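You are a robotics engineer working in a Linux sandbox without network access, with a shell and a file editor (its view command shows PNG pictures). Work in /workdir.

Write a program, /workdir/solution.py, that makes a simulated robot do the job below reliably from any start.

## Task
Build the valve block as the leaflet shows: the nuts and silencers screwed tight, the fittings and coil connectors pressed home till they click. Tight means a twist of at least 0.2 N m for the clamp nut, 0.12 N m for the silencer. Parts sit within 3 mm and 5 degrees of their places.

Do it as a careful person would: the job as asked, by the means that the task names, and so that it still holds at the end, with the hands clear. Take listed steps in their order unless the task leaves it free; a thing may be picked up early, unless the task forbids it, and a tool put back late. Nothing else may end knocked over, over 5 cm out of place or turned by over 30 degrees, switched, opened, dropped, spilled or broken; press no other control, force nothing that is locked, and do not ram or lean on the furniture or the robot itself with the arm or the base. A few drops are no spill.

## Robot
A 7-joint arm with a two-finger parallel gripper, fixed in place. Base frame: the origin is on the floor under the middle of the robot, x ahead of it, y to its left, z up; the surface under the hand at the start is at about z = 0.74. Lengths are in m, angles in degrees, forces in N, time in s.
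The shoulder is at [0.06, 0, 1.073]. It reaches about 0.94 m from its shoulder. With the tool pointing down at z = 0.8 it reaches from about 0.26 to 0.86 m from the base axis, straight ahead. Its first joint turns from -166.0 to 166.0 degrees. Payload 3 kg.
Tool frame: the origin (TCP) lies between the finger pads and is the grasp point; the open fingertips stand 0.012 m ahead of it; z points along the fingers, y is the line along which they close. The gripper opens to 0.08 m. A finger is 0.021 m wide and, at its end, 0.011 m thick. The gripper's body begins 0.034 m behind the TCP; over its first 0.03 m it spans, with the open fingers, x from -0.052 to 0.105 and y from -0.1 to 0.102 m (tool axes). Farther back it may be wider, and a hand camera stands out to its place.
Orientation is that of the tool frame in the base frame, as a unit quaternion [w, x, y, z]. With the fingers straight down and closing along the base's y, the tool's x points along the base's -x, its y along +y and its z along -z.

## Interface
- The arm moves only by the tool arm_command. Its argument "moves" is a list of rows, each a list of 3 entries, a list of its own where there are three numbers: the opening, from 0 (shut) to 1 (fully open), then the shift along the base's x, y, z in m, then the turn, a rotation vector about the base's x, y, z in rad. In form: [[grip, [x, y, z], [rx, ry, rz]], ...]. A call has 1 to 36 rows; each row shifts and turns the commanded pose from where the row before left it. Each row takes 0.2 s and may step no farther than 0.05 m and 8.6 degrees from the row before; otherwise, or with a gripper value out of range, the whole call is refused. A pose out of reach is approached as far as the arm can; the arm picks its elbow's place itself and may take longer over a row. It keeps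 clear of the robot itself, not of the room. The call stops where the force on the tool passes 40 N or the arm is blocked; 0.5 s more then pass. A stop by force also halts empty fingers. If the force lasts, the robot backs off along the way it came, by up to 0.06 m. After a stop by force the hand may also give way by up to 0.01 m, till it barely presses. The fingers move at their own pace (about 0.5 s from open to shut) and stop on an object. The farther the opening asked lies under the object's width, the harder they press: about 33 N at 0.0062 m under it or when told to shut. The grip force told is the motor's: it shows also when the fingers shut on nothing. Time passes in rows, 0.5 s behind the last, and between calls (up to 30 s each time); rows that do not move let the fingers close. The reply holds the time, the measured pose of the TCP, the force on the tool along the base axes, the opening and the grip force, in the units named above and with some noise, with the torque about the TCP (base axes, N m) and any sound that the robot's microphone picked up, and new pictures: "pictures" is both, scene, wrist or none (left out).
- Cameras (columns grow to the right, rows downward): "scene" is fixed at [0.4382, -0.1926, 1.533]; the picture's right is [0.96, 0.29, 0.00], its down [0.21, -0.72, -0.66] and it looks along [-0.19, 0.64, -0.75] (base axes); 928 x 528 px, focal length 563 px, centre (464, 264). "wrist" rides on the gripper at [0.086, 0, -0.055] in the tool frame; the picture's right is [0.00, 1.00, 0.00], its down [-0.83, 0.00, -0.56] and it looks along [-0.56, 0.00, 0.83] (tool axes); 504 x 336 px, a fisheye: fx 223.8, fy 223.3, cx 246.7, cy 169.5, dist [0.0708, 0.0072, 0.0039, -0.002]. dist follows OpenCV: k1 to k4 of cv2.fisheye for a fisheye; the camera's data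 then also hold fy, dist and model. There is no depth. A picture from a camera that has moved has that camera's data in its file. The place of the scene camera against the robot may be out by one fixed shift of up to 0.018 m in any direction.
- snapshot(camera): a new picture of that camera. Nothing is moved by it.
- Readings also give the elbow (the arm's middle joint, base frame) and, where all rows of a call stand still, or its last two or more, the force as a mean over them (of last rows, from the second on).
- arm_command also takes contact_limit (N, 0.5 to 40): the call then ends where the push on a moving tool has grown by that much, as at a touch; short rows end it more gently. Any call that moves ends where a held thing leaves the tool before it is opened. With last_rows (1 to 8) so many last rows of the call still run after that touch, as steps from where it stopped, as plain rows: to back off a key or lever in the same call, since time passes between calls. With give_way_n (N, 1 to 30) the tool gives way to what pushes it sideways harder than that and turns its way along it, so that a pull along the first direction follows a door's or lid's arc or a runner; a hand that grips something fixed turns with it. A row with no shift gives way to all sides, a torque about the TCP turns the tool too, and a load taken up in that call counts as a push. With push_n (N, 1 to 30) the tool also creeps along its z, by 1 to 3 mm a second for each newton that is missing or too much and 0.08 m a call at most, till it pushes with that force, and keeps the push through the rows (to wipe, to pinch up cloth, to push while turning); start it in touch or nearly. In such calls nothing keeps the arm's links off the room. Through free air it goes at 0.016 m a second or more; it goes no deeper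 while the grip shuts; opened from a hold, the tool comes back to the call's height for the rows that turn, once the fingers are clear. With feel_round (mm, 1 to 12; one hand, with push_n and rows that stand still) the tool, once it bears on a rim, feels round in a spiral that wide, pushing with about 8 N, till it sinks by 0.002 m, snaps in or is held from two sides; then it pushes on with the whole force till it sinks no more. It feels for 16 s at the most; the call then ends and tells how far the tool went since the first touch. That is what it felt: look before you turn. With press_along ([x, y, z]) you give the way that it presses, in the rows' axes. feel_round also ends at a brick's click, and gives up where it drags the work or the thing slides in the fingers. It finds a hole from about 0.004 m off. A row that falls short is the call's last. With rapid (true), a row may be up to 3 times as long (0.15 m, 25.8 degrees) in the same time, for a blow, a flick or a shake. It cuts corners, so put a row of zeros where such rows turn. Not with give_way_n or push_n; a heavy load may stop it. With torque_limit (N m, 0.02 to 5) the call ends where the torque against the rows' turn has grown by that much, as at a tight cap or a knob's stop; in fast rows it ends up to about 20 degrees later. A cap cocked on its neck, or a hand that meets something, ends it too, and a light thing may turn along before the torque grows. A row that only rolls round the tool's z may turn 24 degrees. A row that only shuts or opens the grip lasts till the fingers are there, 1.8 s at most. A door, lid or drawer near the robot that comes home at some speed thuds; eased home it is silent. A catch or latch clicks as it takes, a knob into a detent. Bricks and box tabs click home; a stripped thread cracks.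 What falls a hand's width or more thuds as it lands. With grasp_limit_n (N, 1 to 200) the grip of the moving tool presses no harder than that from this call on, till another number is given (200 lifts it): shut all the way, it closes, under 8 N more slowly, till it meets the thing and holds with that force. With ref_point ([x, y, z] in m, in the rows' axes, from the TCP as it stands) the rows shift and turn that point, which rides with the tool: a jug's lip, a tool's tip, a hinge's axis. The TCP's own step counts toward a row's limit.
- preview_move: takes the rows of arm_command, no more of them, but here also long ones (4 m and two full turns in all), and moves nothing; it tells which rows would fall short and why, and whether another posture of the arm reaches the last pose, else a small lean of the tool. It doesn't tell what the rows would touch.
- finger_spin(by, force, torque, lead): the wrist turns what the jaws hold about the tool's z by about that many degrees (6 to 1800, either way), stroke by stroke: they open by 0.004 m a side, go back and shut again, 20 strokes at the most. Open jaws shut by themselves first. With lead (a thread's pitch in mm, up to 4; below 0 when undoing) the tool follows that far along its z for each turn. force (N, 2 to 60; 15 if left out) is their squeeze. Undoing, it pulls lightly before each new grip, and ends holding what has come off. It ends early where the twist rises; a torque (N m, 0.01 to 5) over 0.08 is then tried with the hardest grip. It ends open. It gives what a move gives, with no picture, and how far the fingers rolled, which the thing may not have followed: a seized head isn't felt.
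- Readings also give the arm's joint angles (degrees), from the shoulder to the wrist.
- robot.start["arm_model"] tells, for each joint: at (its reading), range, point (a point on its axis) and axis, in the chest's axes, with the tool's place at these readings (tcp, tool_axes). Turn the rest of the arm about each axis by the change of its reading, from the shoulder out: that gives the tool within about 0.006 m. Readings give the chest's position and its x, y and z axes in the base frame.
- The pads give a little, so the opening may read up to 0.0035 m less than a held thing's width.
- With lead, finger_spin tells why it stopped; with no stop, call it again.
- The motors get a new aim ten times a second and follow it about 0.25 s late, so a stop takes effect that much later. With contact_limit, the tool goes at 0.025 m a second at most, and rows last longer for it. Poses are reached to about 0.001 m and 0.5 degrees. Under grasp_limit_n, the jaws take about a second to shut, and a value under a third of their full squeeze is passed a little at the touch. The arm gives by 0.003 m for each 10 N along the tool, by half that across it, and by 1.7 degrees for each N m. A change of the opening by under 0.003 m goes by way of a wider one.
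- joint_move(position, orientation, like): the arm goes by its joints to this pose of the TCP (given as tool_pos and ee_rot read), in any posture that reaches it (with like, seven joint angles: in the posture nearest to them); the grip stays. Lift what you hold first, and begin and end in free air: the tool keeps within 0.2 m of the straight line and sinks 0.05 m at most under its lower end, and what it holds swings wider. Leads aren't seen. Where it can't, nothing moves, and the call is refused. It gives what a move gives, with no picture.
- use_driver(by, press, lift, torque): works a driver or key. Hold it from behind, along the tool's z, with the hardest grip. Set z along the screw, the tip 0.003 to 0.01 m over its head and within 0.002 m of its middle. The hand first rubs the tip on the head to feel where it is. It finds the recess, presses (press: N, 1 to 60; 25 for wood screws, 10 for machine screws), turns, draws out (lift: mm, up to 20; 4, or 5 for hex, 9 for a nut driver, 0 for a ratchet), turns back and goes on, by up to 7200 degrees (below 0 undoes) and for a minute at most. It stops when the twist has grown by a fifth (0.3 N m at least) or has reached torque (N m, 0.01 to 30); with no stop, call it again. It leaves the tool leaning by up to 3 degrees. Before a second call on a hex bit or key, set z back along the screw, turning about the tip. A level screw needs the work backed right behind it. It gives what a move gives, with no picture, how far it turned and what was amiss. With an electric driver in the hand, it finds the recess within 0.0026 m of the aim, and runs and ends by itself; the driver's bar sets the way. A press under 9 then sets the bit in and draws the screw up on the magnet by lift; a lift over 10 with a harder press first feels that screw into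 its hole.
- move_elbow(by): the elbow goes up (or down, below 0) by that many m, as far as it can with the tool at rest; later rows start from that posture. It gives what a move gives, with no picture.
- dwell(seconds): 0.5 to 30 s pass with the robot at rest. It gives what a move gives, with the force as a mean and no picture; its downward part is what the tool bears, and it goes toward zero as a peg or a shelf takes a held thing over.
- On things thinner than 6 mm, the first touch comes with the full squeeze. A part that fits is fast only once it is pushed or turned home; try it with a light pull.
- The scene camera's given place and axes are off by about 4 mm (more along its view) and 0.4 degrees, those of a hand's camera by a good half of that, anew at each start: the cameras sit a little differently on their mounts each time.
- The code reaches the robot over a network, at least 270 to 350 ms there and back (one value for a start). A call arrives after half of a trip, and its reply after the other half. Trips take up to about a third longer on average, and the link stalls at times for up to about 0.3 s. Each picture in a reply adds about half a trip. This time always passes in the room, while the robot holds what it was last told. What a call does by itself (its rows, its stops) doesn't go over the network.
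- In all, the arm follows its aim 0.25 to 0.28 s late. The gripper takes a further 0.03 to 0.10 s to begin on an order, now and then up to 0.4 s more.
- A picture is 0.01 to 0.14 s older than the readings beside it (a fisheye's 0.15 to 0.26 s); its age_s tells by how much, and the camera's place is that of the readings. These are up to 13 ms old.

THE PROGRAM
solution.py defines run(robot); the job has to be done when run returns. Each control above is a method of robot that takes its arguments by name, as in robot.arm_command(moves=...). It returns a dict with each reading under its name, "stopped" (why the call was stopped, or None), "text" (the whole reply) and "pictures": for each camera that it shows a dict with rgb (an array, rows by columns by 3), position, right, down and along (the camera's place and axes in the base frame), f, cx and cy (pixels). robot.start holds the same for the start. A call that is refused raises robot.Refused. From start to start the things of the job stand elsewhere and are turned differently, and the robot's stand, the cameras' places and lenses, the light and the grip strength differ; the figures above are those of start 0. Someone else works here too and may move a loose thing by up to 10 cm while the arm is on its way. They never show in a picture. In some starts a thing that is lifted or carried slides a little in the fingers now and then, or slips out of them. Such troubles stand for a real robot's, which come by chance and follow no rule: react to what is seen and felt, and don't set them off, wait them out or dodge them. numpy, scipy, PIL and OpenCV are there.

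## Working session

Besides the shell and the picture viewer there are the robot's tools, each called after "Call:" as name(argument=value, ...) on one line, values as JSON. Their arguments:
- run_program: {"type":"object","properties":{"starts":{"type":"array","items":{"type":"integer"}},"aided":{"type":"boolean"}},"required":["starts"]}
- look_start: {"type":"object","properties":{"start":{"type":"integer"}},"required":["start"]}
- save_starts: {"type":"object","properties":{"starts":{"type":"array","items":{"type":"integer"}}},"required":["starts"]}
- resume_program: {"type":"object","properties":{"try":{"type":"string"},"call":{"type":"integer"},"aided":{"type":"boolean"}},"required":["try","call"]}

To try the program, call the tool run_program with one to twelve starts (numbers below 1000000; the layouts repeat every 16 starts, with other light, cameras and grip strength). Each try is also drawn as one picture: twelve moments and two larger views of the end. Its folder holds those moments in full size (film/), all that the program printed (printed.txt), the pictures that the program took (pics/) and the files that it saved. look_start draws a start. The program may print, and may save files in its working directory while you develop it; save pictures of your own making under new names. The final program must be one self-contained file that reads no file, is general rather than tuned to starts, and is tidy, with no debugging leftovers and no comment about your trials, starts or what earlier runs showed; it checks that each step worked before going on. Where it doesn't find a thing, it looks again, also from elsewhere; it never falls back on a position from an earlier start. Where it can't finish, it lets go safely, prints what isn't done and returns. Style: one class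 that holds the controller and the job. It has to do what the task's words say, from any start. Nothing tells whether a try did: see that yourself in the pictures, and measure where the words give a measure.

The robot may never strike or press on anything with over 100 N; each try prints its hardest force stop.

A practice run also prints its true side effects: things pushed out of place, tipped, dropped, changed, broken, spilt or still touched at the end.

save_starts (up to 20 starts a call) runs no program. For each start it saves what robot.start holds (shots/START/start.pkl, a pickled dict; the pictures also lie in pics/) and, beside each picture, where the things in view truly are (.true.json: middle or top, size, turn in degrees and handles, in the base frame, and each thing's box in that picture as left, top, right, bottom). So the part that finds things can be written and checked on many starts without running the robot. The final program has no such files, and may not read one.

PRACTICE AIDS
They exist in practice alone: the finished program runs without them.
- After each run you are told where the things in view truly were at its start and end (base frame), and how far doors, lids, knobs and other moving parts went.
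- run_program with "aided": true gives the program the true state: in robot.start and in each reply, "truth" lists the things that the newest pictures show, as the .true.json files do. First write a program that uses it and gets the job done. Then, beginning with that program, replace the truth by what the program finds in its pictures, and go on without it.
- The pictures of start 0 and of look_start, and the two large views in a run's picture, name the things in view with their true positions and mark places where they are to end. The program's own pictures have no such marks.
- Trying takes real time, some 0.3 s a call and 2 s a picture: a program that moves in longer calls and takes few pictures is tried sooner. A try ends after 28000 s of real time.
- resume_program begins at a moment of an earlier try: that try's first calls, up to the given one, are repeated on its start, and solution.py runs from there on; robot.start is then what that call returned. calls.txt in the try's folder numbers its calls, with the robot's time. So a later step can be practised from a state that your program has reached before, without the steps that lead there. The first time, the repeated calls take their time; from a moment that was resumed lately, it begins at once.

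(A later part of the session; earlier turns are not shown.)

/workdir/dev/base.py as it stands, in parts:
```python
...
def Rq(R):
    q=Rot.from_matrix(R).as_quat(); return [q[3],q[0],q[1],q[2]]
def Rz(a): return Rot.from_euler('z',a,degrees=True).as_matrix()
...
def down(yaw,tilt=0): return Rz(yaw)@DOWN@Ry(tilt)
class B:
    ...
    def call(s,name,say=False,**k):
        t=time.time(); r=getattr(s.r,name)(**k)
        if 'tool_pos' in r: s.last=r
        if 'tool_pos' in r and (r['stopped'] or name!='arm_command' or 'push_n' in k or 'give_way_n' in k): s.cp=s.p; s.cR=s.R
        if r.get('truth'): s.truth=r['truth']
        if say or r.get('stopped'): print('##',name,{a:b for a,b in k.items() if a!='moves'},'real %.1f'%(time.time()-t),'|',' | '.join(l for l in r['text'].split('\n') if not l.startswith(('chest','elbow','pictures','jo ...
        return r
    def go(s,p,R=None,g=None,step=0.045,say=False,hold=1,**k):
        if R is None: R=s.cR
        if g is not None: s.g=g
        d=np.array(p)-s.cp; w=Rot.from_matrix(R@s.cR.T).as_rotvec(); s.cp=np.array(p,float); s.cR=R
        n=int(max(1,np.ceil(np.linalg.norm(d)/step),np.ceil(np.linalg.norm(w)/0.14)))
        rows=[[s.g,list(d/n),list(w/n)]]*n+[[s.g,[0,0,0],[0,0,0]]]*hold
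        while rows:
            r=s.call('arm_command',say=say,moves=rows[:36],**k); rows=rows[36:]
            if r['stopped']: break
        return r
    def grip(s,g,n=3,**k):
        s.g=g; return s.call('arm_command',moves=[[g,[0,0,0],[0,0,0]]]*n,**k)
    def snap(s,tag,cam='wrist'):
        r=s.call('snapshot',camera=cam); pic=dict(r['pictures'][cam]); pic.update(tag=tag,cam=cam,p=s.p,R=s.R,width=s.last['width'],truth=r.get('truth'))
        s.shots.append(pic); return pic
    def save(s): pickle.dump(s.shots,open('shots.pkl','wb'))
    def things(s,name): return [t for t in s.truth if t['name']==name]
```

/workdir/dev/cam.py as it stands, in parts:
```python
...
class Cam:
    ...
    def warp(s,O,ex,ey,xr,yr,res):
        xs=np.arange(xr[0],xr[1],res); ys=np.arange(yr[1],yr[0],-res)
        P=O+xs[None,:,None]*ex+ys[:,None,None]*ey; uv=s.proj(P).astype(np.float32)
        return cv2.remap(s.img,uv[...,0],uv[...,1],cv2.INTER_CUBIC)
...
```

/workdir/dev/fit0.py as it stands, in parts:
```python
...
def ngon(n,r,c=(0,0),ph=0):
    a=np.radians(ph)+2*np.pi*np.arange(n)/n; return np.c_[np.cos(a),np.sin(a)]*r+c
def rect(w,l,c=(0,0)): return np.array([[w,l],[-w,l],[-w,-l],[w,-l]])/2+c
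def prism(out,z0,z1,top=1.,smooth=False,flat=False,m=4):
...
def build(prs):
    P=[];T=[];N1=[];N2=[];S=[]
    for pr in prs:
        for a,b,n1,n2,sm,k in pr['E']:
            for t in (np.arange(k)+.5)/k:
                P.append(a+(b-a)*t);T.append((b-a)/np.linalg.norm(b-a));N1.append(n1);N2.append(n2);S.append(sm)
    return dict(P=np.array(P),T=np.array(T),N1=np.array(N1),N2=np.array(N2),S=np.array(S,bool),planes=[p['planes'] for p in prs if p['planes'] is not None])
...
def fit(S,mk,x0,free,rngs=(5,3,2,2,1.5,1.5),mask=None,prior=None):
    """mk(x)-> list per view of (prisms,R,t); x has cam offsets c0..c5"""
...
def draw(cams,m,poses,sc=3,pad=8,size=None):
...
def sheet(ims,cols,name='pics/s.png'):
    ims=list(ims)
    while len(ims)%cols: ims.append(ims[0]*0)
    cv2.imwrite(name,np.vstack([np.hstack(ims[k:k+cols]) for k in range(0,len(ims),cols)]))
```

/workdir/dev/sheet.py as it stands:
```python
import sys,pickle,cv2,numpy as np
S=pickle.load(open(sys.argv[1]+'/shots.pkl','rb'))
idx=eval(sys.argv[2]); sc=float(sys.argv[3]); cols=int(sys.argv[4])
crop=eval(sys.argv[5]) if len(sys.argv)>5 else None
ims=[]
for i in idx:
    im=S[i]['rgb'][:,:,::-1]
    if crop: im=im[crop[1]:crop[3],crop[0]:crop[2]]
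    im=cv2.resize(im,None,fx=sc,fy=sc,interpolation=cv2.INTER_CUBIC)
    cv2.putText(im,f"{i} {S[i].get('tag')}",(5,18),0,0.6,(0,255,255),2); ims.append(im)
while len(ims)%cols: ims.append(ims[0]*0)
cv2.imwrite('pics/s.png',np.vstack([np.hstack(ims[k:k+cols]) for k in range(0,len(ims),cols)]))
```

Call:
run_program(starts=[0], aided=true)

```text
start 0: the program ran to its end; ended at 202 s after 101 calls; force stops 0; side effects: none; picture: runs/005_start0/film.png
truly, at the start (base frame, m): solenoid valve middle [0.059, 0.563, 0.763], turned -137.0 degrees; solenoid valve middle [0.289, 0.651, 0.763], turned -25.0 degrees; blanking block middle [0.134, 0.532, 0.753], turned 48.0 degrees; solenoid valve middle [0.296, 0.755, 0.763], turned 102.0 degrees; clamp bar middle [0.375, 0.438, 0.757], turned -45.0 degrees; clamp nut middle [0.355, 0.595, 0.748], turned -15.0 degrees; clamp nut middle [0.551, 0.291, 0.748], turned 16.0 degrees; silencer middle [0.341, 0.41, 0.763], turned 138.0 degrees; silencer middle [0.396, 0.111, 0.763], turned -16.0 degrees; push-in fitting middle [0.37, 0.375, 0.756], turned 2.0 degrees; push-in fitting middle [0.45, 0.483, 0.756], turned 162.0 degrees; push-in fitting middle [0.652, 0.31, 0.756], turned -89.0 degrees; coil connector middle [0.168, 0.602, 0.753], turned 86.0 degrees; coil connector middle [0.403, 0.525, 0.753], turned 136.0 degrees; coil connector middle [0.095, 0.642, 0.753], turned -123.0 degrees; valve manifold middle [0.265, 0.357, 0.78], turned -45.0 degrees
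truly, at the end (base frame, m): solenoid valve middle [0.059, 0.563, 0.763], turned -137.0 degrees; solenoid valve middle [0.289, 0.651, 0.763], turned -25.0 degrees; blanking block middle [0.134, 0.532, 0.753], turned 48.0 degrees; solenoid valve middle [0.296, 0.755, 0.763], turned 102.0 degrees; clamp bar middle [0.375, 0.438, 0.757], turned -45.0 degrees; clamp nut middle [0.355, 0.595, 0.748], turned -15.0 degrees; clamp nut middle [0.551, 0.291, 0.748], turned 16.0 degrees; silencer middle [0.341, 0.41, 0.763], turned 138.0 degrees; silencer middle [0.396, 0.111, 0.763], turned -16.0 degrees; push-in fitting middle [0.37, 0.375, 0.756], turned 2.0 degrees; push-in fitting middle [0.45, 0.483, 0.756], turned 162.0 degrees; push-in fitting middle [0.652, 0.31, 0.756], turned -89.0 degrees; coil connector middle [0.168, 0.602, 0.753], turned 86.0 degrees; coil connector middle [0.095, 0.642, 0.753], turned -123.0 degrees
2 0.14 [-0.2819  0.1185  0.137 ] [-9.07226835e-17  9.89949494e-01  2.00000000e-01]
## arm_command {'contact_limit': 4} real 1.9 | t: 98.6 | tool_pos: [0.2244, 0.7131, 0.813] | force: [0.7, -0.2, -1.1] | torque: [0.01, 0.02, 0.0] | width: 0.08 | grasp_force: 0.1 | stopped in row 2: the force on the tool changed by as much as was asked; the commanded pose now lies on the row's line, as far along as the tool got
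WALL 0.22 0.07 [-0.2806  0.223   0.073 ] [ 0.6363961   0.35355339 -1.1       ]
## arm_command {'contact_limit': 4} real 1.6 | t: 108.9 | tool_pos: [-0.0062, 0.4838, 0.8087] | force: [0.3, -0.9, 0.8] | torque: [-0.02, 0.06, -0.02] | width: 0.08 | grasp_force: 0.1 | stopped in row 2: the force on the tool changed by as much as was asked; the commanded pose now lies on the row's line, as far along as the tool got
WALL -0.1 0.07 [-0.2815 -0.1022  0.0687] [ 0.84852814 -0.42426407  0.8       ]
## arm_command {'contact_limit': 4} real 1.2 | t: 138.4 | tool_pos: [0.1798, 0.4333, 0.7862] | force: [0.1, -0.9, -0.1] | torque: [0.01, -0.02, 0.01] | width: 0.08 | grasp_force: 0.0 | stopped in row 1: the force on the tool changed by as much as was asked; the commanded pose now lies on the row's line, as far along as the tool got
## joint_move {'position': [np.float64(0.4103356954082723), np.float64(0.11100680330648299), np.float64(1.1966249999999998)], 'orientation': [np.float64(0.19359203072307668), np.float64(0.5964681241203547), np.float64(0.37977068990161045), np.float64(0.6800897923366555)]} real 4.4 | t: 189.3 | tool_pos: [0.4101, 0.1117, 1.1967] | force: [-0.2, -1.2, -0.1] | torque: [0.04, 0.0, 0.01] | width: 0.08 | grasp_force: 0.1
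## joint_move {'position': [np.float64(0.4103356954082723), np.float64(0.11100680330648299), np.float64(1.1966249999999998)], 'orientation': [np.float64(-0.344005866269038), np.float64(0.6903050854524443), np.float64(-0.1532282252017997), np.float64(0.617786341684962)]} real 2.1 | t: 195.1 | tool_pos: [0.4103, 0.1108, 1.1967] | force: [0.4, -1.0, 0.6] | torque: [-0.01, 0.02, -0.02] | width: 0.0318 | grasp_force: 0.1
## joint_move {'position': [np.float64(0.4103356954082723), np.float64(0.11100680330648299), np.float64(1.1966249999999998)], 'orientation': [np.float64(0.6800897923366556), np.float64(-0.37977068990161056), np.float64(0.5964681241203547), np.float64(-0.19359203072307676)]} real 2.0 | t: 200.0 | tool_pos: [0.4105, 0.1113, 1.1964] | force: [0.4, 0.7, 0.4] | torque: [0.0, 0.01, -0.01] | width: 0.0318 | grasp_force: 0.1
```

```bash
cd /workdir; grep -v '^##' runs/005_start0/printed.txt | cut -c1-700; python3 dev/sheet.py runs/005_start0 "range(4,12)" 3.2 4 "(172,70,322,220)"; cp pics/s.png pics/s1.png;  python3 dev/sheet.py runs/005_start0 "[12,13,14]" 1.2 3 "(100,0,640,528)"
```

```text
   err [ 0.1 -0.3  0.1] [-0.25  0.29  0.08]
   err [-0.3 -0.3  0.4] [-0.18  0.05 -0.05]
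   err [-0.5  0.6  0.3] [-0.18  0.05 -0.05]
   err [ 0.9 -0.2 -0.6] [ 0.44 -0.2  -0.04]
   err [ 0.6 -0.2  0.6] [ 0.05 -0.1  -0.06]
   err [ 0.6 -0.   0.4] [-0.01 -0.    0.05]
   err [ 0.7 -0.1 -0.6] [-0.01 -0.    0.05]
   err [ 0.7 -0.  -0.6] [-0.01 -0.    0.05]
   err [ 13.3 -12.2   1.2] [-0.21  0.03  7.42]
   err [ 13.4 -12.2   1.2] [-0.21  0.03  7.42]
   err [ 14.6 -11.7   1.2] [-0.21  0.03  7.42]
   err [ 14.  -10.9   1.4] [-0.21  0.03  7.42]
   err [ 41.3 -37.    2.7] [-3.26 18.39 11.71]
   err [ 41.1 -36.3   2.5] [-3.26 18.39 11.71]
   err [ 1.5 -1.8 -0.3] [-0.19 -0.17 -0.21]
   err [-0.6  1.2  0. ] [-0.18  0.01 -0.18]
{'stopped': None, 'text': 'would fall short: row 2, 3 (row 2: the arm is stretched; short by 0.302 m and 0.0 degrees; another posture of the arm reaches the last pose)', 'would fall short': 'row 2, 3 (row 2: the arm is stretched; short by 0.302 m and 0.0 degrees; another posture of the arm reaches the last pose)', 'truth': [{'name': 'solenoid valve', 'centre': [0.059, 0.563, 0.763], 'size': [0.022, 0.056, 0.047], 'yaw': -137.0, 'tilt': 0, 'foot_top_z': [0.74, 0.787]}, {'name': 'solenoid valve', 'centre': [0.289, 0.651, 0.763], 'size': [0.022, 0.056, 0.047], 'yaw': -25.0, 'tilt': 0, 'foot_top_z': [0.74, 0.787]}, {'name': 'blanking block', 'centre': [0.134, 0.532, 0.753], 'size': [0.022, 0.056
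WALL 0.0 0.07 [-0.2954  0.0027  0.0732] [ 1.48492424  1.06066017 -1.        ]
WALL 0.0 0.11 [-0.2813  0.0014  0.1102] [-1.89526925e-17  2.82842712e-01  3.00000000e-01]
WALL 0.0 0.16 [-0.2813 -0.0003  0.1588] [1.34350288 0.21213203 0.7       ]
WALL 0.0 0.24 [-0.2811  0.      0.2422] [-0.91923882  1.06066017 -0.3       ]
WALL 0.12 0.07 [-0.2815  0.1196  0.0695] [ 0.70710678 -0.14142136  0.1       ]
WALL 0.12 0.14 [-0.2819  0.1185  0.137 ] [-9.07226835e-17  9.89949494e-01  2.00000000e-01]
WALL 0.22 0.07 [-0.2806  0.223   0.073 ] [ 0.6363961   0.35355339 -1.1       ]
WALL -0.1 0.07 [-0.2815 -0.1022  0.0687] [ 0.84852814 -0.42426407  0.8       ]
```

View /workdir/pics/s1.png

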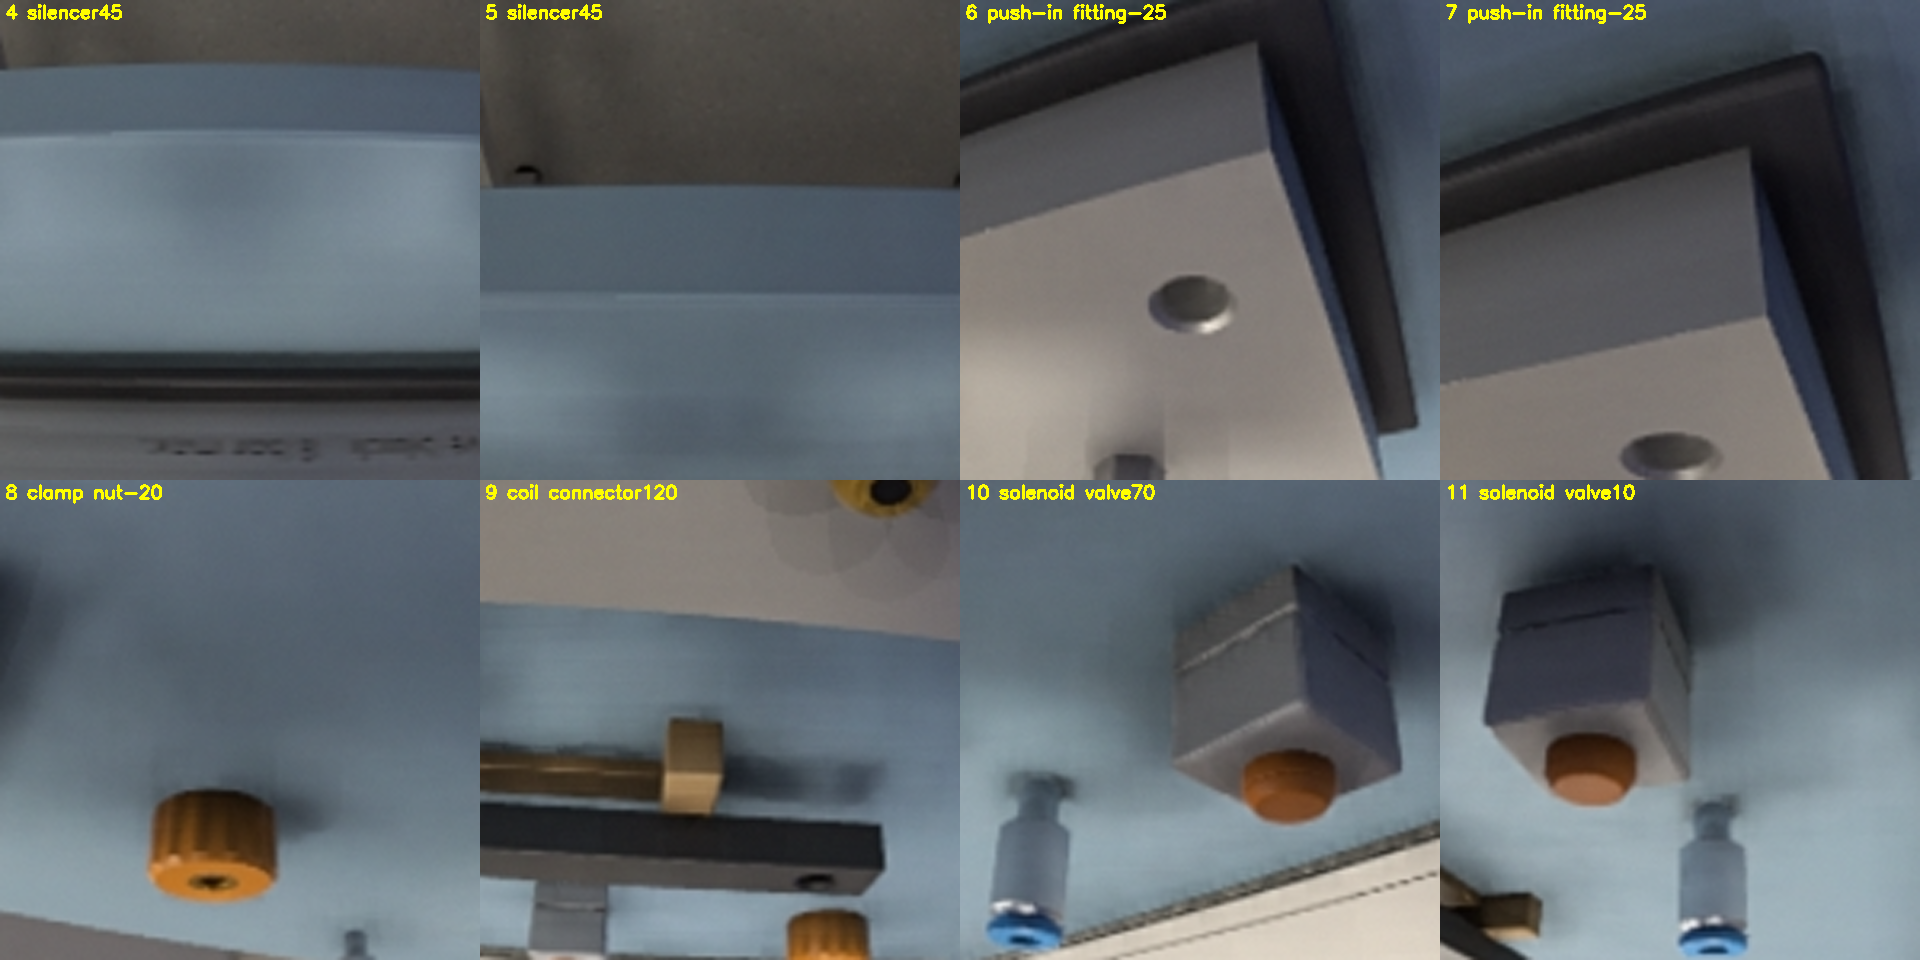

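View /workdir/pics/s.png

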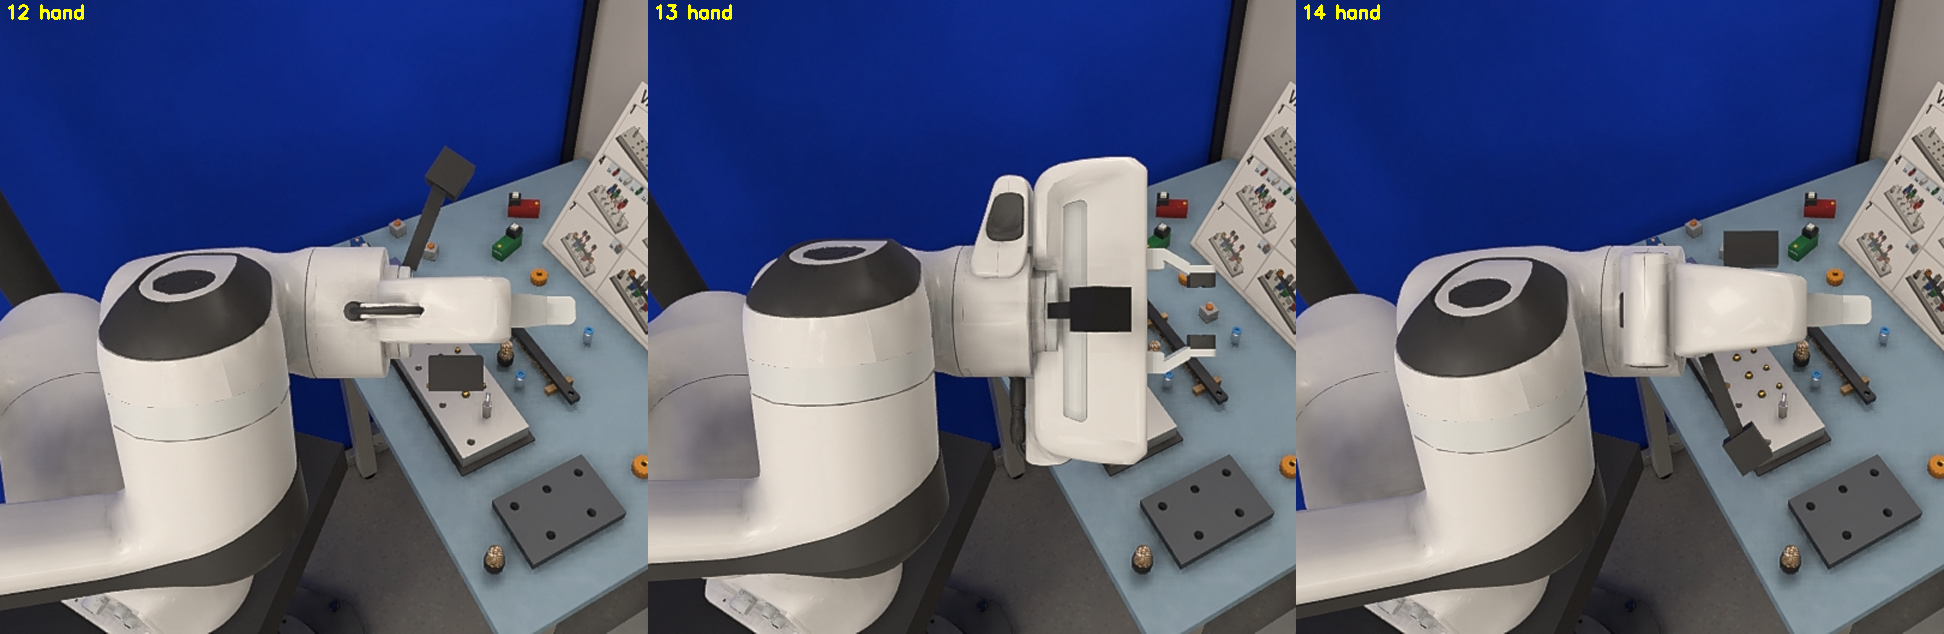

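```bash
cd /workdir; cat > m.py <<'E'
import sys; sys.path.insert(0,'dev')
from fit0 import *
S=pickle.load(open('runs/004_start0/shots.pkl','rb'))[:9]; S5=pickle.load(open('runs/005_start0/shots.pkl','rb')); S+=S5[:4]+[S5[6]]
def mk(x):
    H=x['H']; pr=[prism(rect(296,114),0,x['hb'],m=40),prism(rect(x['L'],x['W'],(0,x['oy'])),x['hb'],H,m=40)]
    for sx in(-1,1):
        pr+=[prism(ngon(20,x['rs'],(sx*x['xs'],x['ys'])),H,H,smooth=True,flat=True)]
        c=(sx*x['xt'],x['yt'])
        pr+=[prism(ngon(6,x['rh'],c,30),H,H+x['hh']),prism(ngon(16,x['rt'],c),H+x['hh'],x['top'],smooth=True)]
    for i in range(4):
        X=(i-1.5)*x['pitch']
        if i==2: pr+=[prism(ngon(6,x['rp'],(X,x['yf']),30),H,H+x['hp'],flat=True)]
        else: pr+=[prism(ngon(20,x['rf'],(X,x['yf'])),H,H,smooth=True,flat=True)]
        pr+=[prism(ngon(20,x['r1'],(X,x['y1'])),H,H,smooth=True,flat=True),prism(ngon(20,x['r2'],(X,x['y2'])),H,H,smooth=True,flat=True)]
        pr+=[prism(ngon(12,x['q1'],(X,x['y1'])),H,H+x['h1'],top=.999,smooth=True),prism(ngon(12,x['q2'],(X,x['y2'])),H,H+x['h2'],top=.999,smooth=True)]
        pr[-1]['E']=[];pr[-2]['E']=[]
    return pr,[(Rz(x['yaw']),np.array([x['X'],x['Y'],740+x['Z']])/1000)]*len(S)
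x=pickle.load(open('dev/x0.pkl','rb')); x.update(H=35,hb=6,top=80,c1=0,c2=2.5)
x,_=fit(S,mk,x,['X','Y','yaw','H','c0','c1','c2','c3','c4','c5'],mask=lambda P,k:abs(P[:,2]-35)<8)
x['top']=x['H']+46
x,r=fit(S,mk,x,[k for k in x if k not in('Z','q1','q2','h1','h2')],mask=lambda P,k:P[:,2]>1)
pickle.dump(x,open('dev/x1.pkl','wb'))
c=r[0][10]; M=np.array([0.26512,0.357,0.74]); A=Rz(-45)
ims=[]
for c in (r[0][10],r[0][13]):
  for X,Y in ((96,10),(-96,10),(54,2),(54,30)):
    ims.append(cv2.resize(c.warp(M+A@[X/1e3,Y/1e3,0],np.cross([0,0,1],c.pos-M-A@[X/1e3,Y/1e3,0])/np.linalg.norm((c.pos-M-A@[X/1e3,Y/1e3,0])[:2]),np.array([0,0,1.]),(-.01,.01),(.025,.085),1e-4)[:,:,::-1],(200,600)))
sheet(ims,8,'pics/s1.png')
ims=[]
def box(x,y,z): return prism(rect(x[1]-x[0],y[1]-y[0],((x[0]+x[1])/2,(y[0]+y[1])/2)),z[0],z[1],m=14)
for s in S5[12:15]:
    c=Cam(s,np.array([0.000,0.00,0.0]),np.zeros(3)); w=16
    pr=[box((-10.5,10.5),(w,w+11),(-6,12)),box((-10.5,10.5),(-w-11,-w),(-6,12)),box((-10.5,10.5),(w+10,w+26),(-34,-24)),box((-21,21),(-102,102),(-50,-34)),box((-30,30),(-102,102),(-100,-50)),box((-52,-28),(-20,20),(-86,-50)),box((72,107),(-14,14),(-86,-53)),prism(ngon(24,45),-170,-108,smooth=True)]
    im=draw([c],build(pr),[(s['R'],s['p'])],sc=2.2)[0]; ims.append(im[200:900,650:1300])
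sheet(ims,3)
E
time python3 m.py
```

```text
X=265.13(0.01) Y=356.96(0.01) yaw=-45.03(0.01) H=31.39(0.03) c0=0.78(0.03) c1=-2.11(0.04) c2=5.59(0.03) c3=-0.12(0.01) c4=0.11(0.01) c5=0.01(0.01) mad 0.17
X=265.04(0.02) Y=356.91(0.02) yaw=-45.03(0.01) H=31.38(0.03) hb=7.56(0.06) L=276.00(0.04) W=100.02(0.03) oy=-0.03(0.03) rs=4.93(0.03) xs=121.34(0.04) ys=-29.32(0.04) xt=96.03(0.02) yt=9.96(0.03) rh=6.44(0.02) hh=26.33(0.04) rt=2.93(0.02) top=79.69(0.05) pitch=36.02(0.01) rp=6.33(0.02) hp=0.72(0.05) yf=-34.07(0.03) rf=5.15(0.02) r1=6.03(0.01) r2=4.70(0.01) y1=2.00(0.03) y2=29.99(0.03) c0=0.75(0.02) c1=-2.06(0.03) c2=5.48(0.02) c3=-0.13(0.01) c4=0.10(0.01) c5=-0.01(0.01) mad 0.195
real	0m8.280s
user	0m8.468s
sys	0m0.695s
```

View /workdir/pics/s.png

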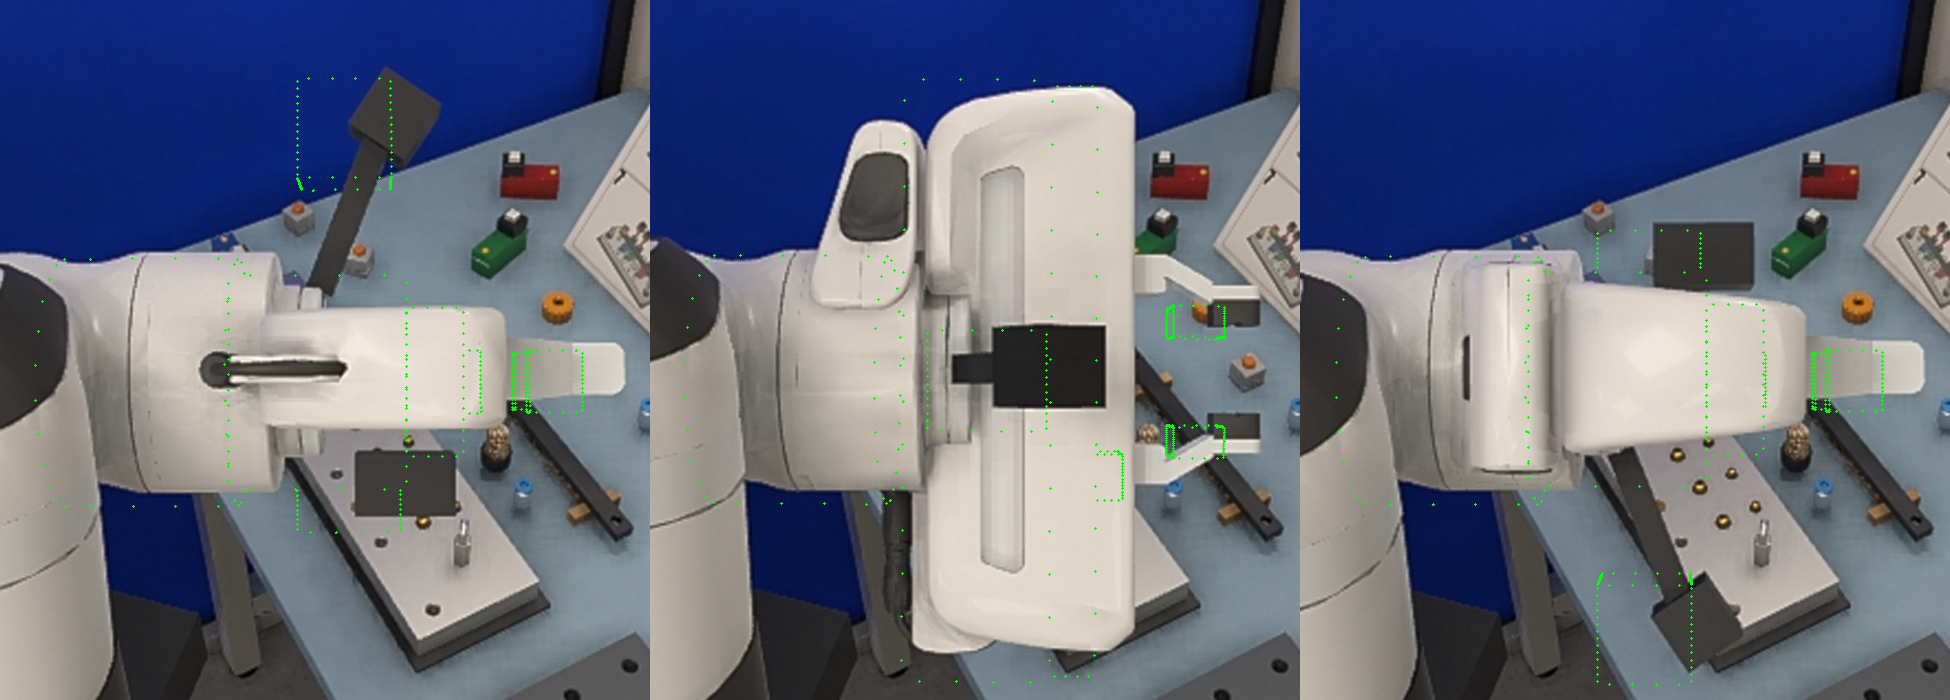

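View /workdir/pics/s1.png

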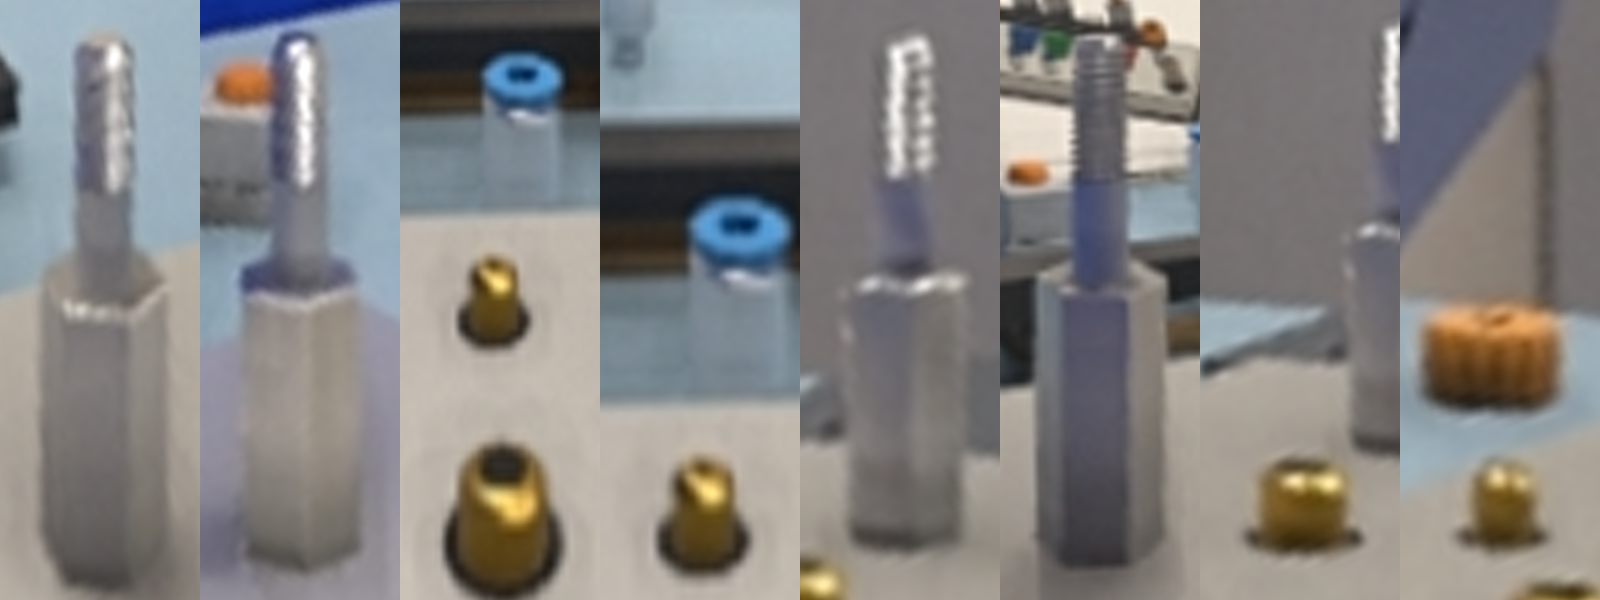

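```bash
cd /workdir; python3 - <<'E'
s=open('dev/base.py').read()
s=s.replace("            if r['stopped']: break\n","            if r['stopped']: break\n        if not r['stopped'] and 'push_n' not in k and np.linalg.norm(s.p-s.cp)>0.004: print('SHORT',r['text'].split('\\n')[-2:],s.p-s.cp); s.cp=s.p; s.cR=s.R\n")
s=s.replace("print('##',name,{a:b for a,b in k.items() if a!='moves'},'real %.1f'%(time.time()-t),","print('##',name,{a:b for a,b in k.items() if a not in('moves','position','orientation')},")
s=s.replace("' | '.join(l for l in","' | '.join(l.replace('the force on the tool changed by as much as was asked; the commanded pose now lies on the row\\'s line, as far along as the tool got','TOUCH') for l in")
s+='''    def still(s,n,**k): return s.call('arm_command',say=True,moves=[[s.g,[0,0,0],[0,0,0]]]*n,**k)
    def up(s,z): return s.go([s.cp[0],s.cp[1],z])
    def pick(s,c,h,yaw,w,z=0.87):
        s.up(max(z,s.cp[2])); s.go([c[0],c[1],z],down(yaw),g=w/0.08); s.go([c[0],c[1],0.74+h+0.03]); s.go([c[0],c[1],0.74+h],contact_limit=5); s.grip(0,1,say=True); s.up(z)
'''
open('dev/base.py','w').write(s)
E
cat > dev/e1.py <<'E'
def run(robot):
    b=B(robot); T0=list(b.truth); H=0.7714
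    M=np.array([0.33575,0.35691,0]); A=Rz(-45); W=lambda x,y,z: M+A@np.array([x,y,z])
    get=lambda n:[t for t in T0 if t['name']==n]
    b.call('joint_move',position=list(W(0.1,0,0.98)),orientation=Rq(down(45)),like=[60,-10,0,145,0,45,15],say=True)
    sil=get('silencer'); ly=[t for t in sil if t['tilt']>50][0]; st=[t for t in sil if t['tilt']<50][0]
    for yaw in (45,-20):
        b.go(np.array(ly['centre'])+[0,0,0.1],down(yaw)); b.go(np.array(ly['centre'])+Rz(yaw)@[0.03,0,0.04]); b.snap('lying')
    b.up(0.86); c=np.array(st['centre']); b.go([c[0],c[1],0.86],down(30,-25)); b.up(0.80); b.snap('sil side')
    b.pick(st['centre'],0.027,45,0.05); b.snap('sil held')
    p=W(0.1213,-0.0294,0); b.go([p[0],p[1],0.87]); b.up(H+0.027+0.006); b.snap('sil over')
    b.go([p[0],p[1],H+0.015],contact_limit=4,step=0.003,say=True)
    b.still(5,push_n=6); b.snap('sil in')
    for k in range(3):
        r=b.call('finger_spin',by=1080,lead=1.0,torque=0.16,say=True)
        print({k:v for k,v in r.items() if k not in('truth','text','pictures')})
        if 'twist' in r['text']: break
    b.g=0.6; b.grip(0.6); b.snap('sil done'); print(b.things('silencer')); b.up(0.87)
    f=get('push-in fitting')[0]
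    b.pick(f['centre'],0.028,45,0.04); b.snap('fit held')
    p=W(0.054,-0.034,0); b.go([p[0],p[1],0.87]); b.up(H+0.028+0.006); b.snap('fit over')
    b.go([p[0],p[1],H+0.012],contact_limit=4,step=0.003,say=True)
    for F in (5,10,15,20,25): b.still(5,push_n=F)
    b.grip(0.4); b.snap('fit done'); print(b.things('push-in fitting')); b.up(0.87)
    b.save()
E
cat dev/base.py dev/e1.py > solution.py
```

```text
(no output)
```

Call:
run_program(starts=[1], aided=true)

```text
start 1: the program ran to its end; ended at 62 s after 54 calls; force stops 1, the hardest at 40 N; side effects: none; picture: runs/006_start1/film.png
truly, at the start (base frame, m): solenoid valve middle [0.342, 0.744, 0.763], turned 51.0 degrees; solenoid valve middle [0.204, 0.577, 0.763], turned -53.0 degrees; blanking block middle [0.266, 0.65, 0.753], turned -74.0 degrees; solenoid valve middle [0.151, 0.484, 0.763], turned 119.0 degrees; clamp bar middle [0.447, 0.395, 0.754], turned 148.0 degrees; clamp nut middle [0.583, 0.307, 0.748], turned -152.0 degrees; clamp nut middle [0.321, 0.228, 0.748], turned 152.0 degrees; silencer middle [0.589, 0.135, 0.752], turned 41.0 degrees; silencer middle [0.619, 0.257, 0.763], turned 42.0 degrees; push-in fitting middle [0.468, 0.088, 0.756], turned 62.0 degrees; push-in fitting middle [0.356, 0.521, 0.756], turned -77.0 degrees; push-in fitting middle [0.566, 0.358, 0.756], turned -168.0 degrees; coil connector middle [0.078, 0.535, 0.753], turned 62.0 degrees; coil connector middle [0.141, 0.594, 0.753], turned 49.0 degrees; coil connector middle [0.369, 0.59, 0.753], turned -51.0 degrees
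truly, at the end (base frame, m): solenoid valve middle [0.342, 0.744, 0.763], turned 51.0 degrees; solenoid valve middle [0.204, 0.577, 0.763], turned -53.0 degrees; blanking block middle [0.266, 0.65, 0.753], turned -74.0 degrees; solenoid valve middle [0.151, 0.484, 0.763], turned 119.0 degrees; clamp bar middle [0.447, 0.395, 0.754], turned 148.0 degrees; clamp nut middle [0.583, 0.307, 0.748], turned -152.0 degrees; clamp nut middle [0.321, 0.228, 0.748], turned 152.0 degrees; silencer middle [0.589, 0.135, 0.752], turned 41.0 degrees; silencer middle [0.619, 0.257, 0.763], turned 42.0 degrees; push-in fitting middle [0.468, 0.088, 0.756], turned 62.0 degrees; push-in fitting middle [0.356, 0.521, 0.756], turned -77.0 degrees; push-in fitting middle [0.566, 0.358, 0.756], turned -168.0 degrees; coil connector middle [0.078, 0.535, 0.753], turned 62.0 degrees; coil connector middle [0.141, 0.594, 0.753], turned 49.0 degrees; coil connector middle [0.369, 0.59, 0.753], turned -51.0 degrees; valve manifold middle [0.336, 0.357, 0.78], turned -45.0 degrees
act_limit': 4} | t: 53.7 | tool_pos: [0.1198, 0.296, 0.919] | force: [0.0, 0.4, 0.3] | torque: [0.0, 0.01, 0.02] | width: 0.0 | grasp_force: 17.8 | out of reach, approached as far as the arm can: row 3 (row 3: the arm would meet the robot's body; short by 0.004 m and 0.0 degrees)
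SHORT ['chest axes: [[1.0, 0.0, 0.0], [0.0, 1.0, 0.0], [0.0, 0.0, 1.0]]', 'stops so far: 1, the hardest at 40 N'] [-0.23009214  0.0013154   0.1356    ]
## arm_command {'push_n': 5} | t: 54.7 | tool_pos: [0.1202, 0.2953, 0.9182] | force: [-0.5, 0.1, -0.8] | torque: [0.02, -0.04, 0.01] | width: 0.0 | grasp_force: 18.4 | out of reach, approached as far as the arm can: row 1 (row 1: the arm would meet the robot's body; short by 0.0 m and 0.0 degrees)
## arm_command {'push_n': 10} | t: 55.8 | tool_pos: [0.1202, 0.2954, 0.917] | force: [-0.8, -0.3, 0.1] | torque: [-0.01, 0.01, 0.0] | width: 0.0 | grasp_force: 18.7 | out of reach, approached as far as the arm can: row 1 (row 1: the arm would meet the robot's body; short by 0.0 m and 0.0 degrees)
## arm_command {'push_n': 15} | t: 56.8 | tool_pos: [0.1202, 0.2953, 0.9171] | force: [-0.1, -0.2, 0.0] | torque: [0.01, 0.0, -0.01] | width: 0.0 | grasp_force: 18.5 | out of reach, approached as far as the arm can: row 1 (row 1: the arm would meet the robot's body; short by 0.0 m and 0.0 degrees)
## arm_command {'push_n': 20} | t: 57.9 | tool_pos: [0.1202, 0.2953, 0.9171] | force: [0.8, 0.5, 1.0] | torque: [0.0, 0.0, 0.0] | width: 0.0 | grasp_force: 18.0 | out of reach, approached as far as the arm can: row 1 (row 1: the arm would meet the robot's body; short by 0.0 m and 0.0 degrees)
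## arm_command {'push_n': 25} | t: 59.0 | tool_pos: [0.1202, 0.2953, 0.9171] | force: [0.5, 0.8, -0.2] | torque: [0.01, 0.04, 0.02] | width: 0.0 | grasp_force: 18.3 | out of reach, approached as far as the arm can: row 1 (row 1: the arm would meet the robot's body; short by 0.0 m and 0.0 degrees)
[{'name': 'push-in fitting', 'centre': [0.468, 0.088, 0.756], 'size': [0.014, 0.014, 0.032], 'yaw': 62.0, 'tilt': 0, 'foot_top_z': [0.74, 0.772]}, {'name': 'push-in fitting', 'centre': [0.356, 0.521, 0.756], 'size': [0.014, 0.014, 0.032], 'yaw': -77.0, 'tilt': 0, 'foot_top_z': [0.74, 0.772]}, {'name': 'push-in fitting', 'centre': [0.566, 0.358, 0.756], 'size': [0.014, 0.014, 0.032], 'yaw': -168.0, 'tilt': 0, 'foot_top_z': [0.74, 0.772]}]
SHORT ['chest axes: [[1.0, 0.0, 0.0], [0.0, 1.0, 0.0], [0.0, 0.0, 1.0]]', 'stops so far: 1, the hardest at 40 N'] [0.     0.     0.0471]
```

```bash
cd /workdir; head -8 runs/006_start1/printed.txt | cut -c1-420; head -12 runs/006_start1/calls.txt
```

```text
## joint_move {'like': [60, -10, 0, 145, 0, 45, 15]} | t: 2.0 | tool_pos: [-0.0576, 0.3517, 1.0457] | force: [0.9, -1.5, 1.6] | torque: [0.14, 0.2, 0.01] | width: 0.0801 | grasp_force: 0.0 | stopped: the force on the tool passed its limit at 40 N (the readings are from after the stop); the commanded pose is now the measured one
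SHORT ['chest axes: [[1.0, -0.0001, 0.0], [0.0001, 1.0, 0.0], [0.0, 0.0, 1.0]]', 'stops so far: 1, the hardest at 40 N'] [-0.4838  0.1614  0.142 ]
SHORT ['chest axes: [[1.0, 0.0, 0.0], [0.0, 1.0, 0.0], [0.0, 0.0, 1.0]]', 'stops so far: 1, the hardest at 40 N'] [-0.5038132  0.1400868  0.2014   ]
SHORT ['chest axes: [[1.0, 0.0, 0.0], [0.0, 1.0, 0.0], [0.0, 0.0, 1.0]]', 'stops so far: 1, the hardest at 40 N'] [-0.4814  0.1606  0.1411]
SHORT ['chest axes: [[1.0, 0.0, 0.0], [0.0, 1.0, 0.0], [0.0, 0.0, 1.0]]', 'stops so far: 1, the hardest at 40 N'] [-0.50849078  0.1707606   0.2       ]
SHORT ['chest axes: [[1.0, 0.0, 0.0], [0.0, 1.0, 0.0001], [0.0, -0.0001, 1.0]]', 'stops so far: 1, the hardest at 40 N'] [-0.0029 -0.0007  0.1005]
SHORT ['chest axes: [[1.0, 0.0, 0.0], [0.0, 1.0, 0.0], [0.0, 0.0, 1.0]]', 'stops so far: 1, the hardest at 40 N'] [-0.5132  0.0378  0.1007]
SHORT ['chest axes: [[1.0, 0.0, 0.0], [0.0, 1.0, 0.0], [0.0, 0.0, 1.0]]', 'stops so far: 1, the hardest at 40 N'] [-0.0015 -0.0004  0.131 ]
1 2.0 s joint_move
2 4.0 s arm_command
3 5.1 s arm_command
4 5.6 s snapshot
5 6.8 s arm_command
6 7.8 s arm_command
7 8.1 s snapshot
8 9.4 s arm_command
9 10.4 s arm_command
10 11.4 s arm_command
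11 11.8 s snapshot
12 13.2 s arm_command
```

View /workdir/runs/006_start1/film.png

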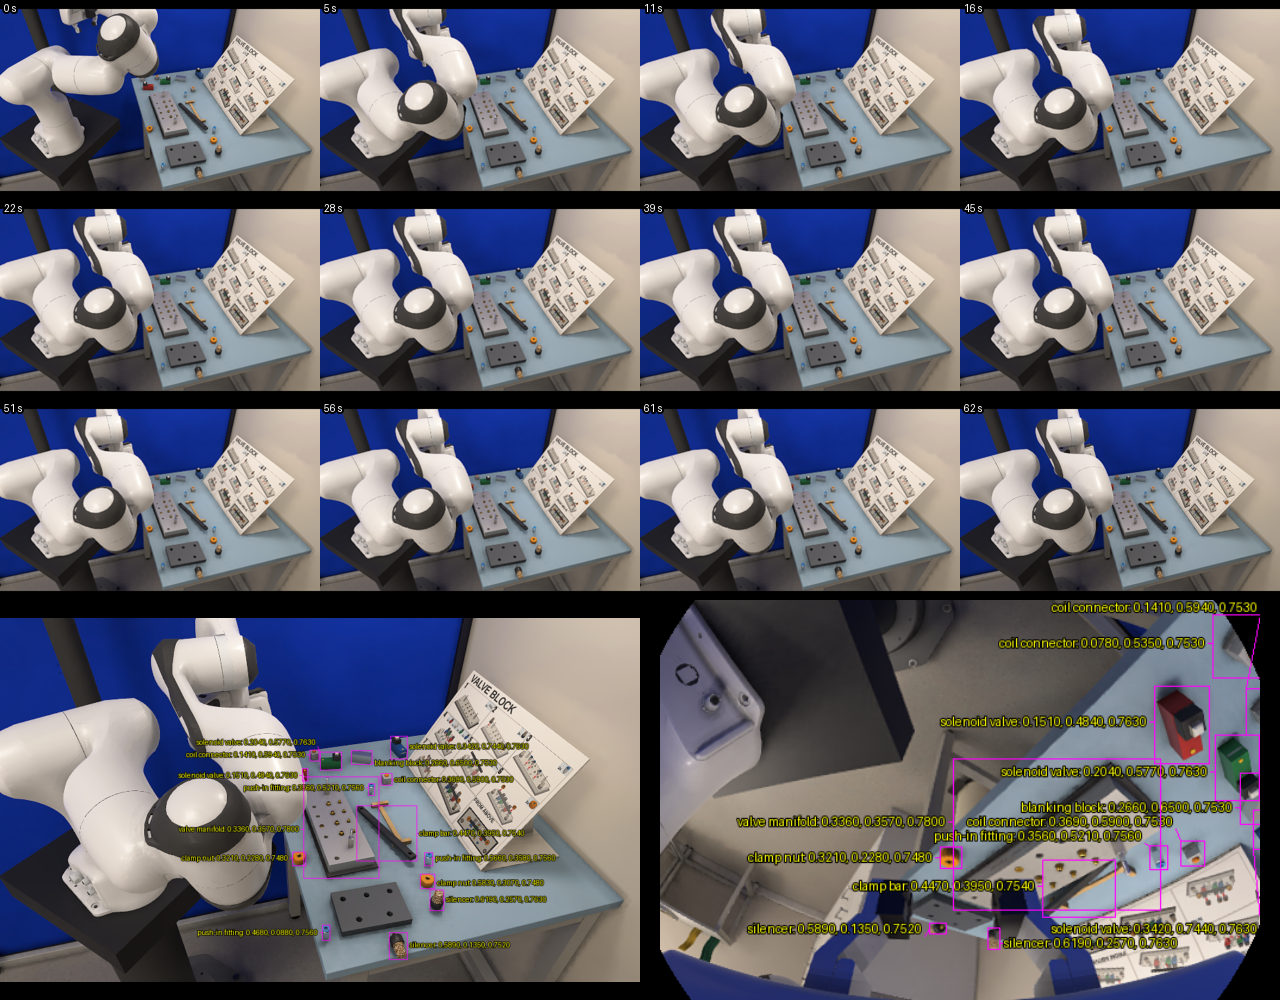

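Call:
save_starts(starts=[33,49,65,81,97,35,51,67,41,57,73,89,43,59,75,38,54,70,34,50])

```text
shots/33: start.pkl, pics/000_scene.true.json, pics/000_wrist.true.json
shots/49: start.pkl, pics/000_scene.true.json, pics/000_wrist.true.json
shots/65: start.pkl, pics/000_scene.true.json, pics/000_wrist.true.json
shots/81: start.pkl, pics/000_scene.true.json, pics/000_wrist.true.json
shots/97: start.pkl, pics/000_scene.true.json, pics/000_wrist.true.json
shots/35: start.pkl, pics/000_scene.true.json, pics/000_wrist.true.json
shots/51: start.pkl, pics/000_scene.true.json, pics/000_wrist.true.json
shots/67: start.pkl, pics/000_scene.true.json, pics/000_wrist.true.json
shots/41: start.pkl, pics/000_scene.true.json, pics/000_wrist.true.json
shots/57: start.pkl, pics/000_scene.true.json, pics/000_wrist.true.json
shots/73: start.pkl, pics/000_scene.true.json, pics/000_wrist.true.json
shots/89: start.pkl, pics/000_scene.true.json, pics/000_wrist.true.json
shots/43: start.pkl, pics/000_scene.true.json, pics/000_wrist.true.json
shots/59: start.pkl, pics/000_scene.true.json, pics/000_wrist.true.json
shots/75: start.pkl, pics/000_scene.true.json, pics/000_wrist.true.json
shots/38: start.pkl, pics/000_scene.true.json, pics/000_wrist.true.json
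shots/54: start.pkl, pics/000_scene.true.json, pics/000_wrist.true.json
shots/70: start.pkl, pics/000_scene.true.json, pics/000_wrist.true.json
shots/34: start.pkl, pics/000_scene.true.json, pics/000_wrist.true.json
shots/50: start.pkl, pics/000_scene.true.json, pics/000_wrist.true.json
```

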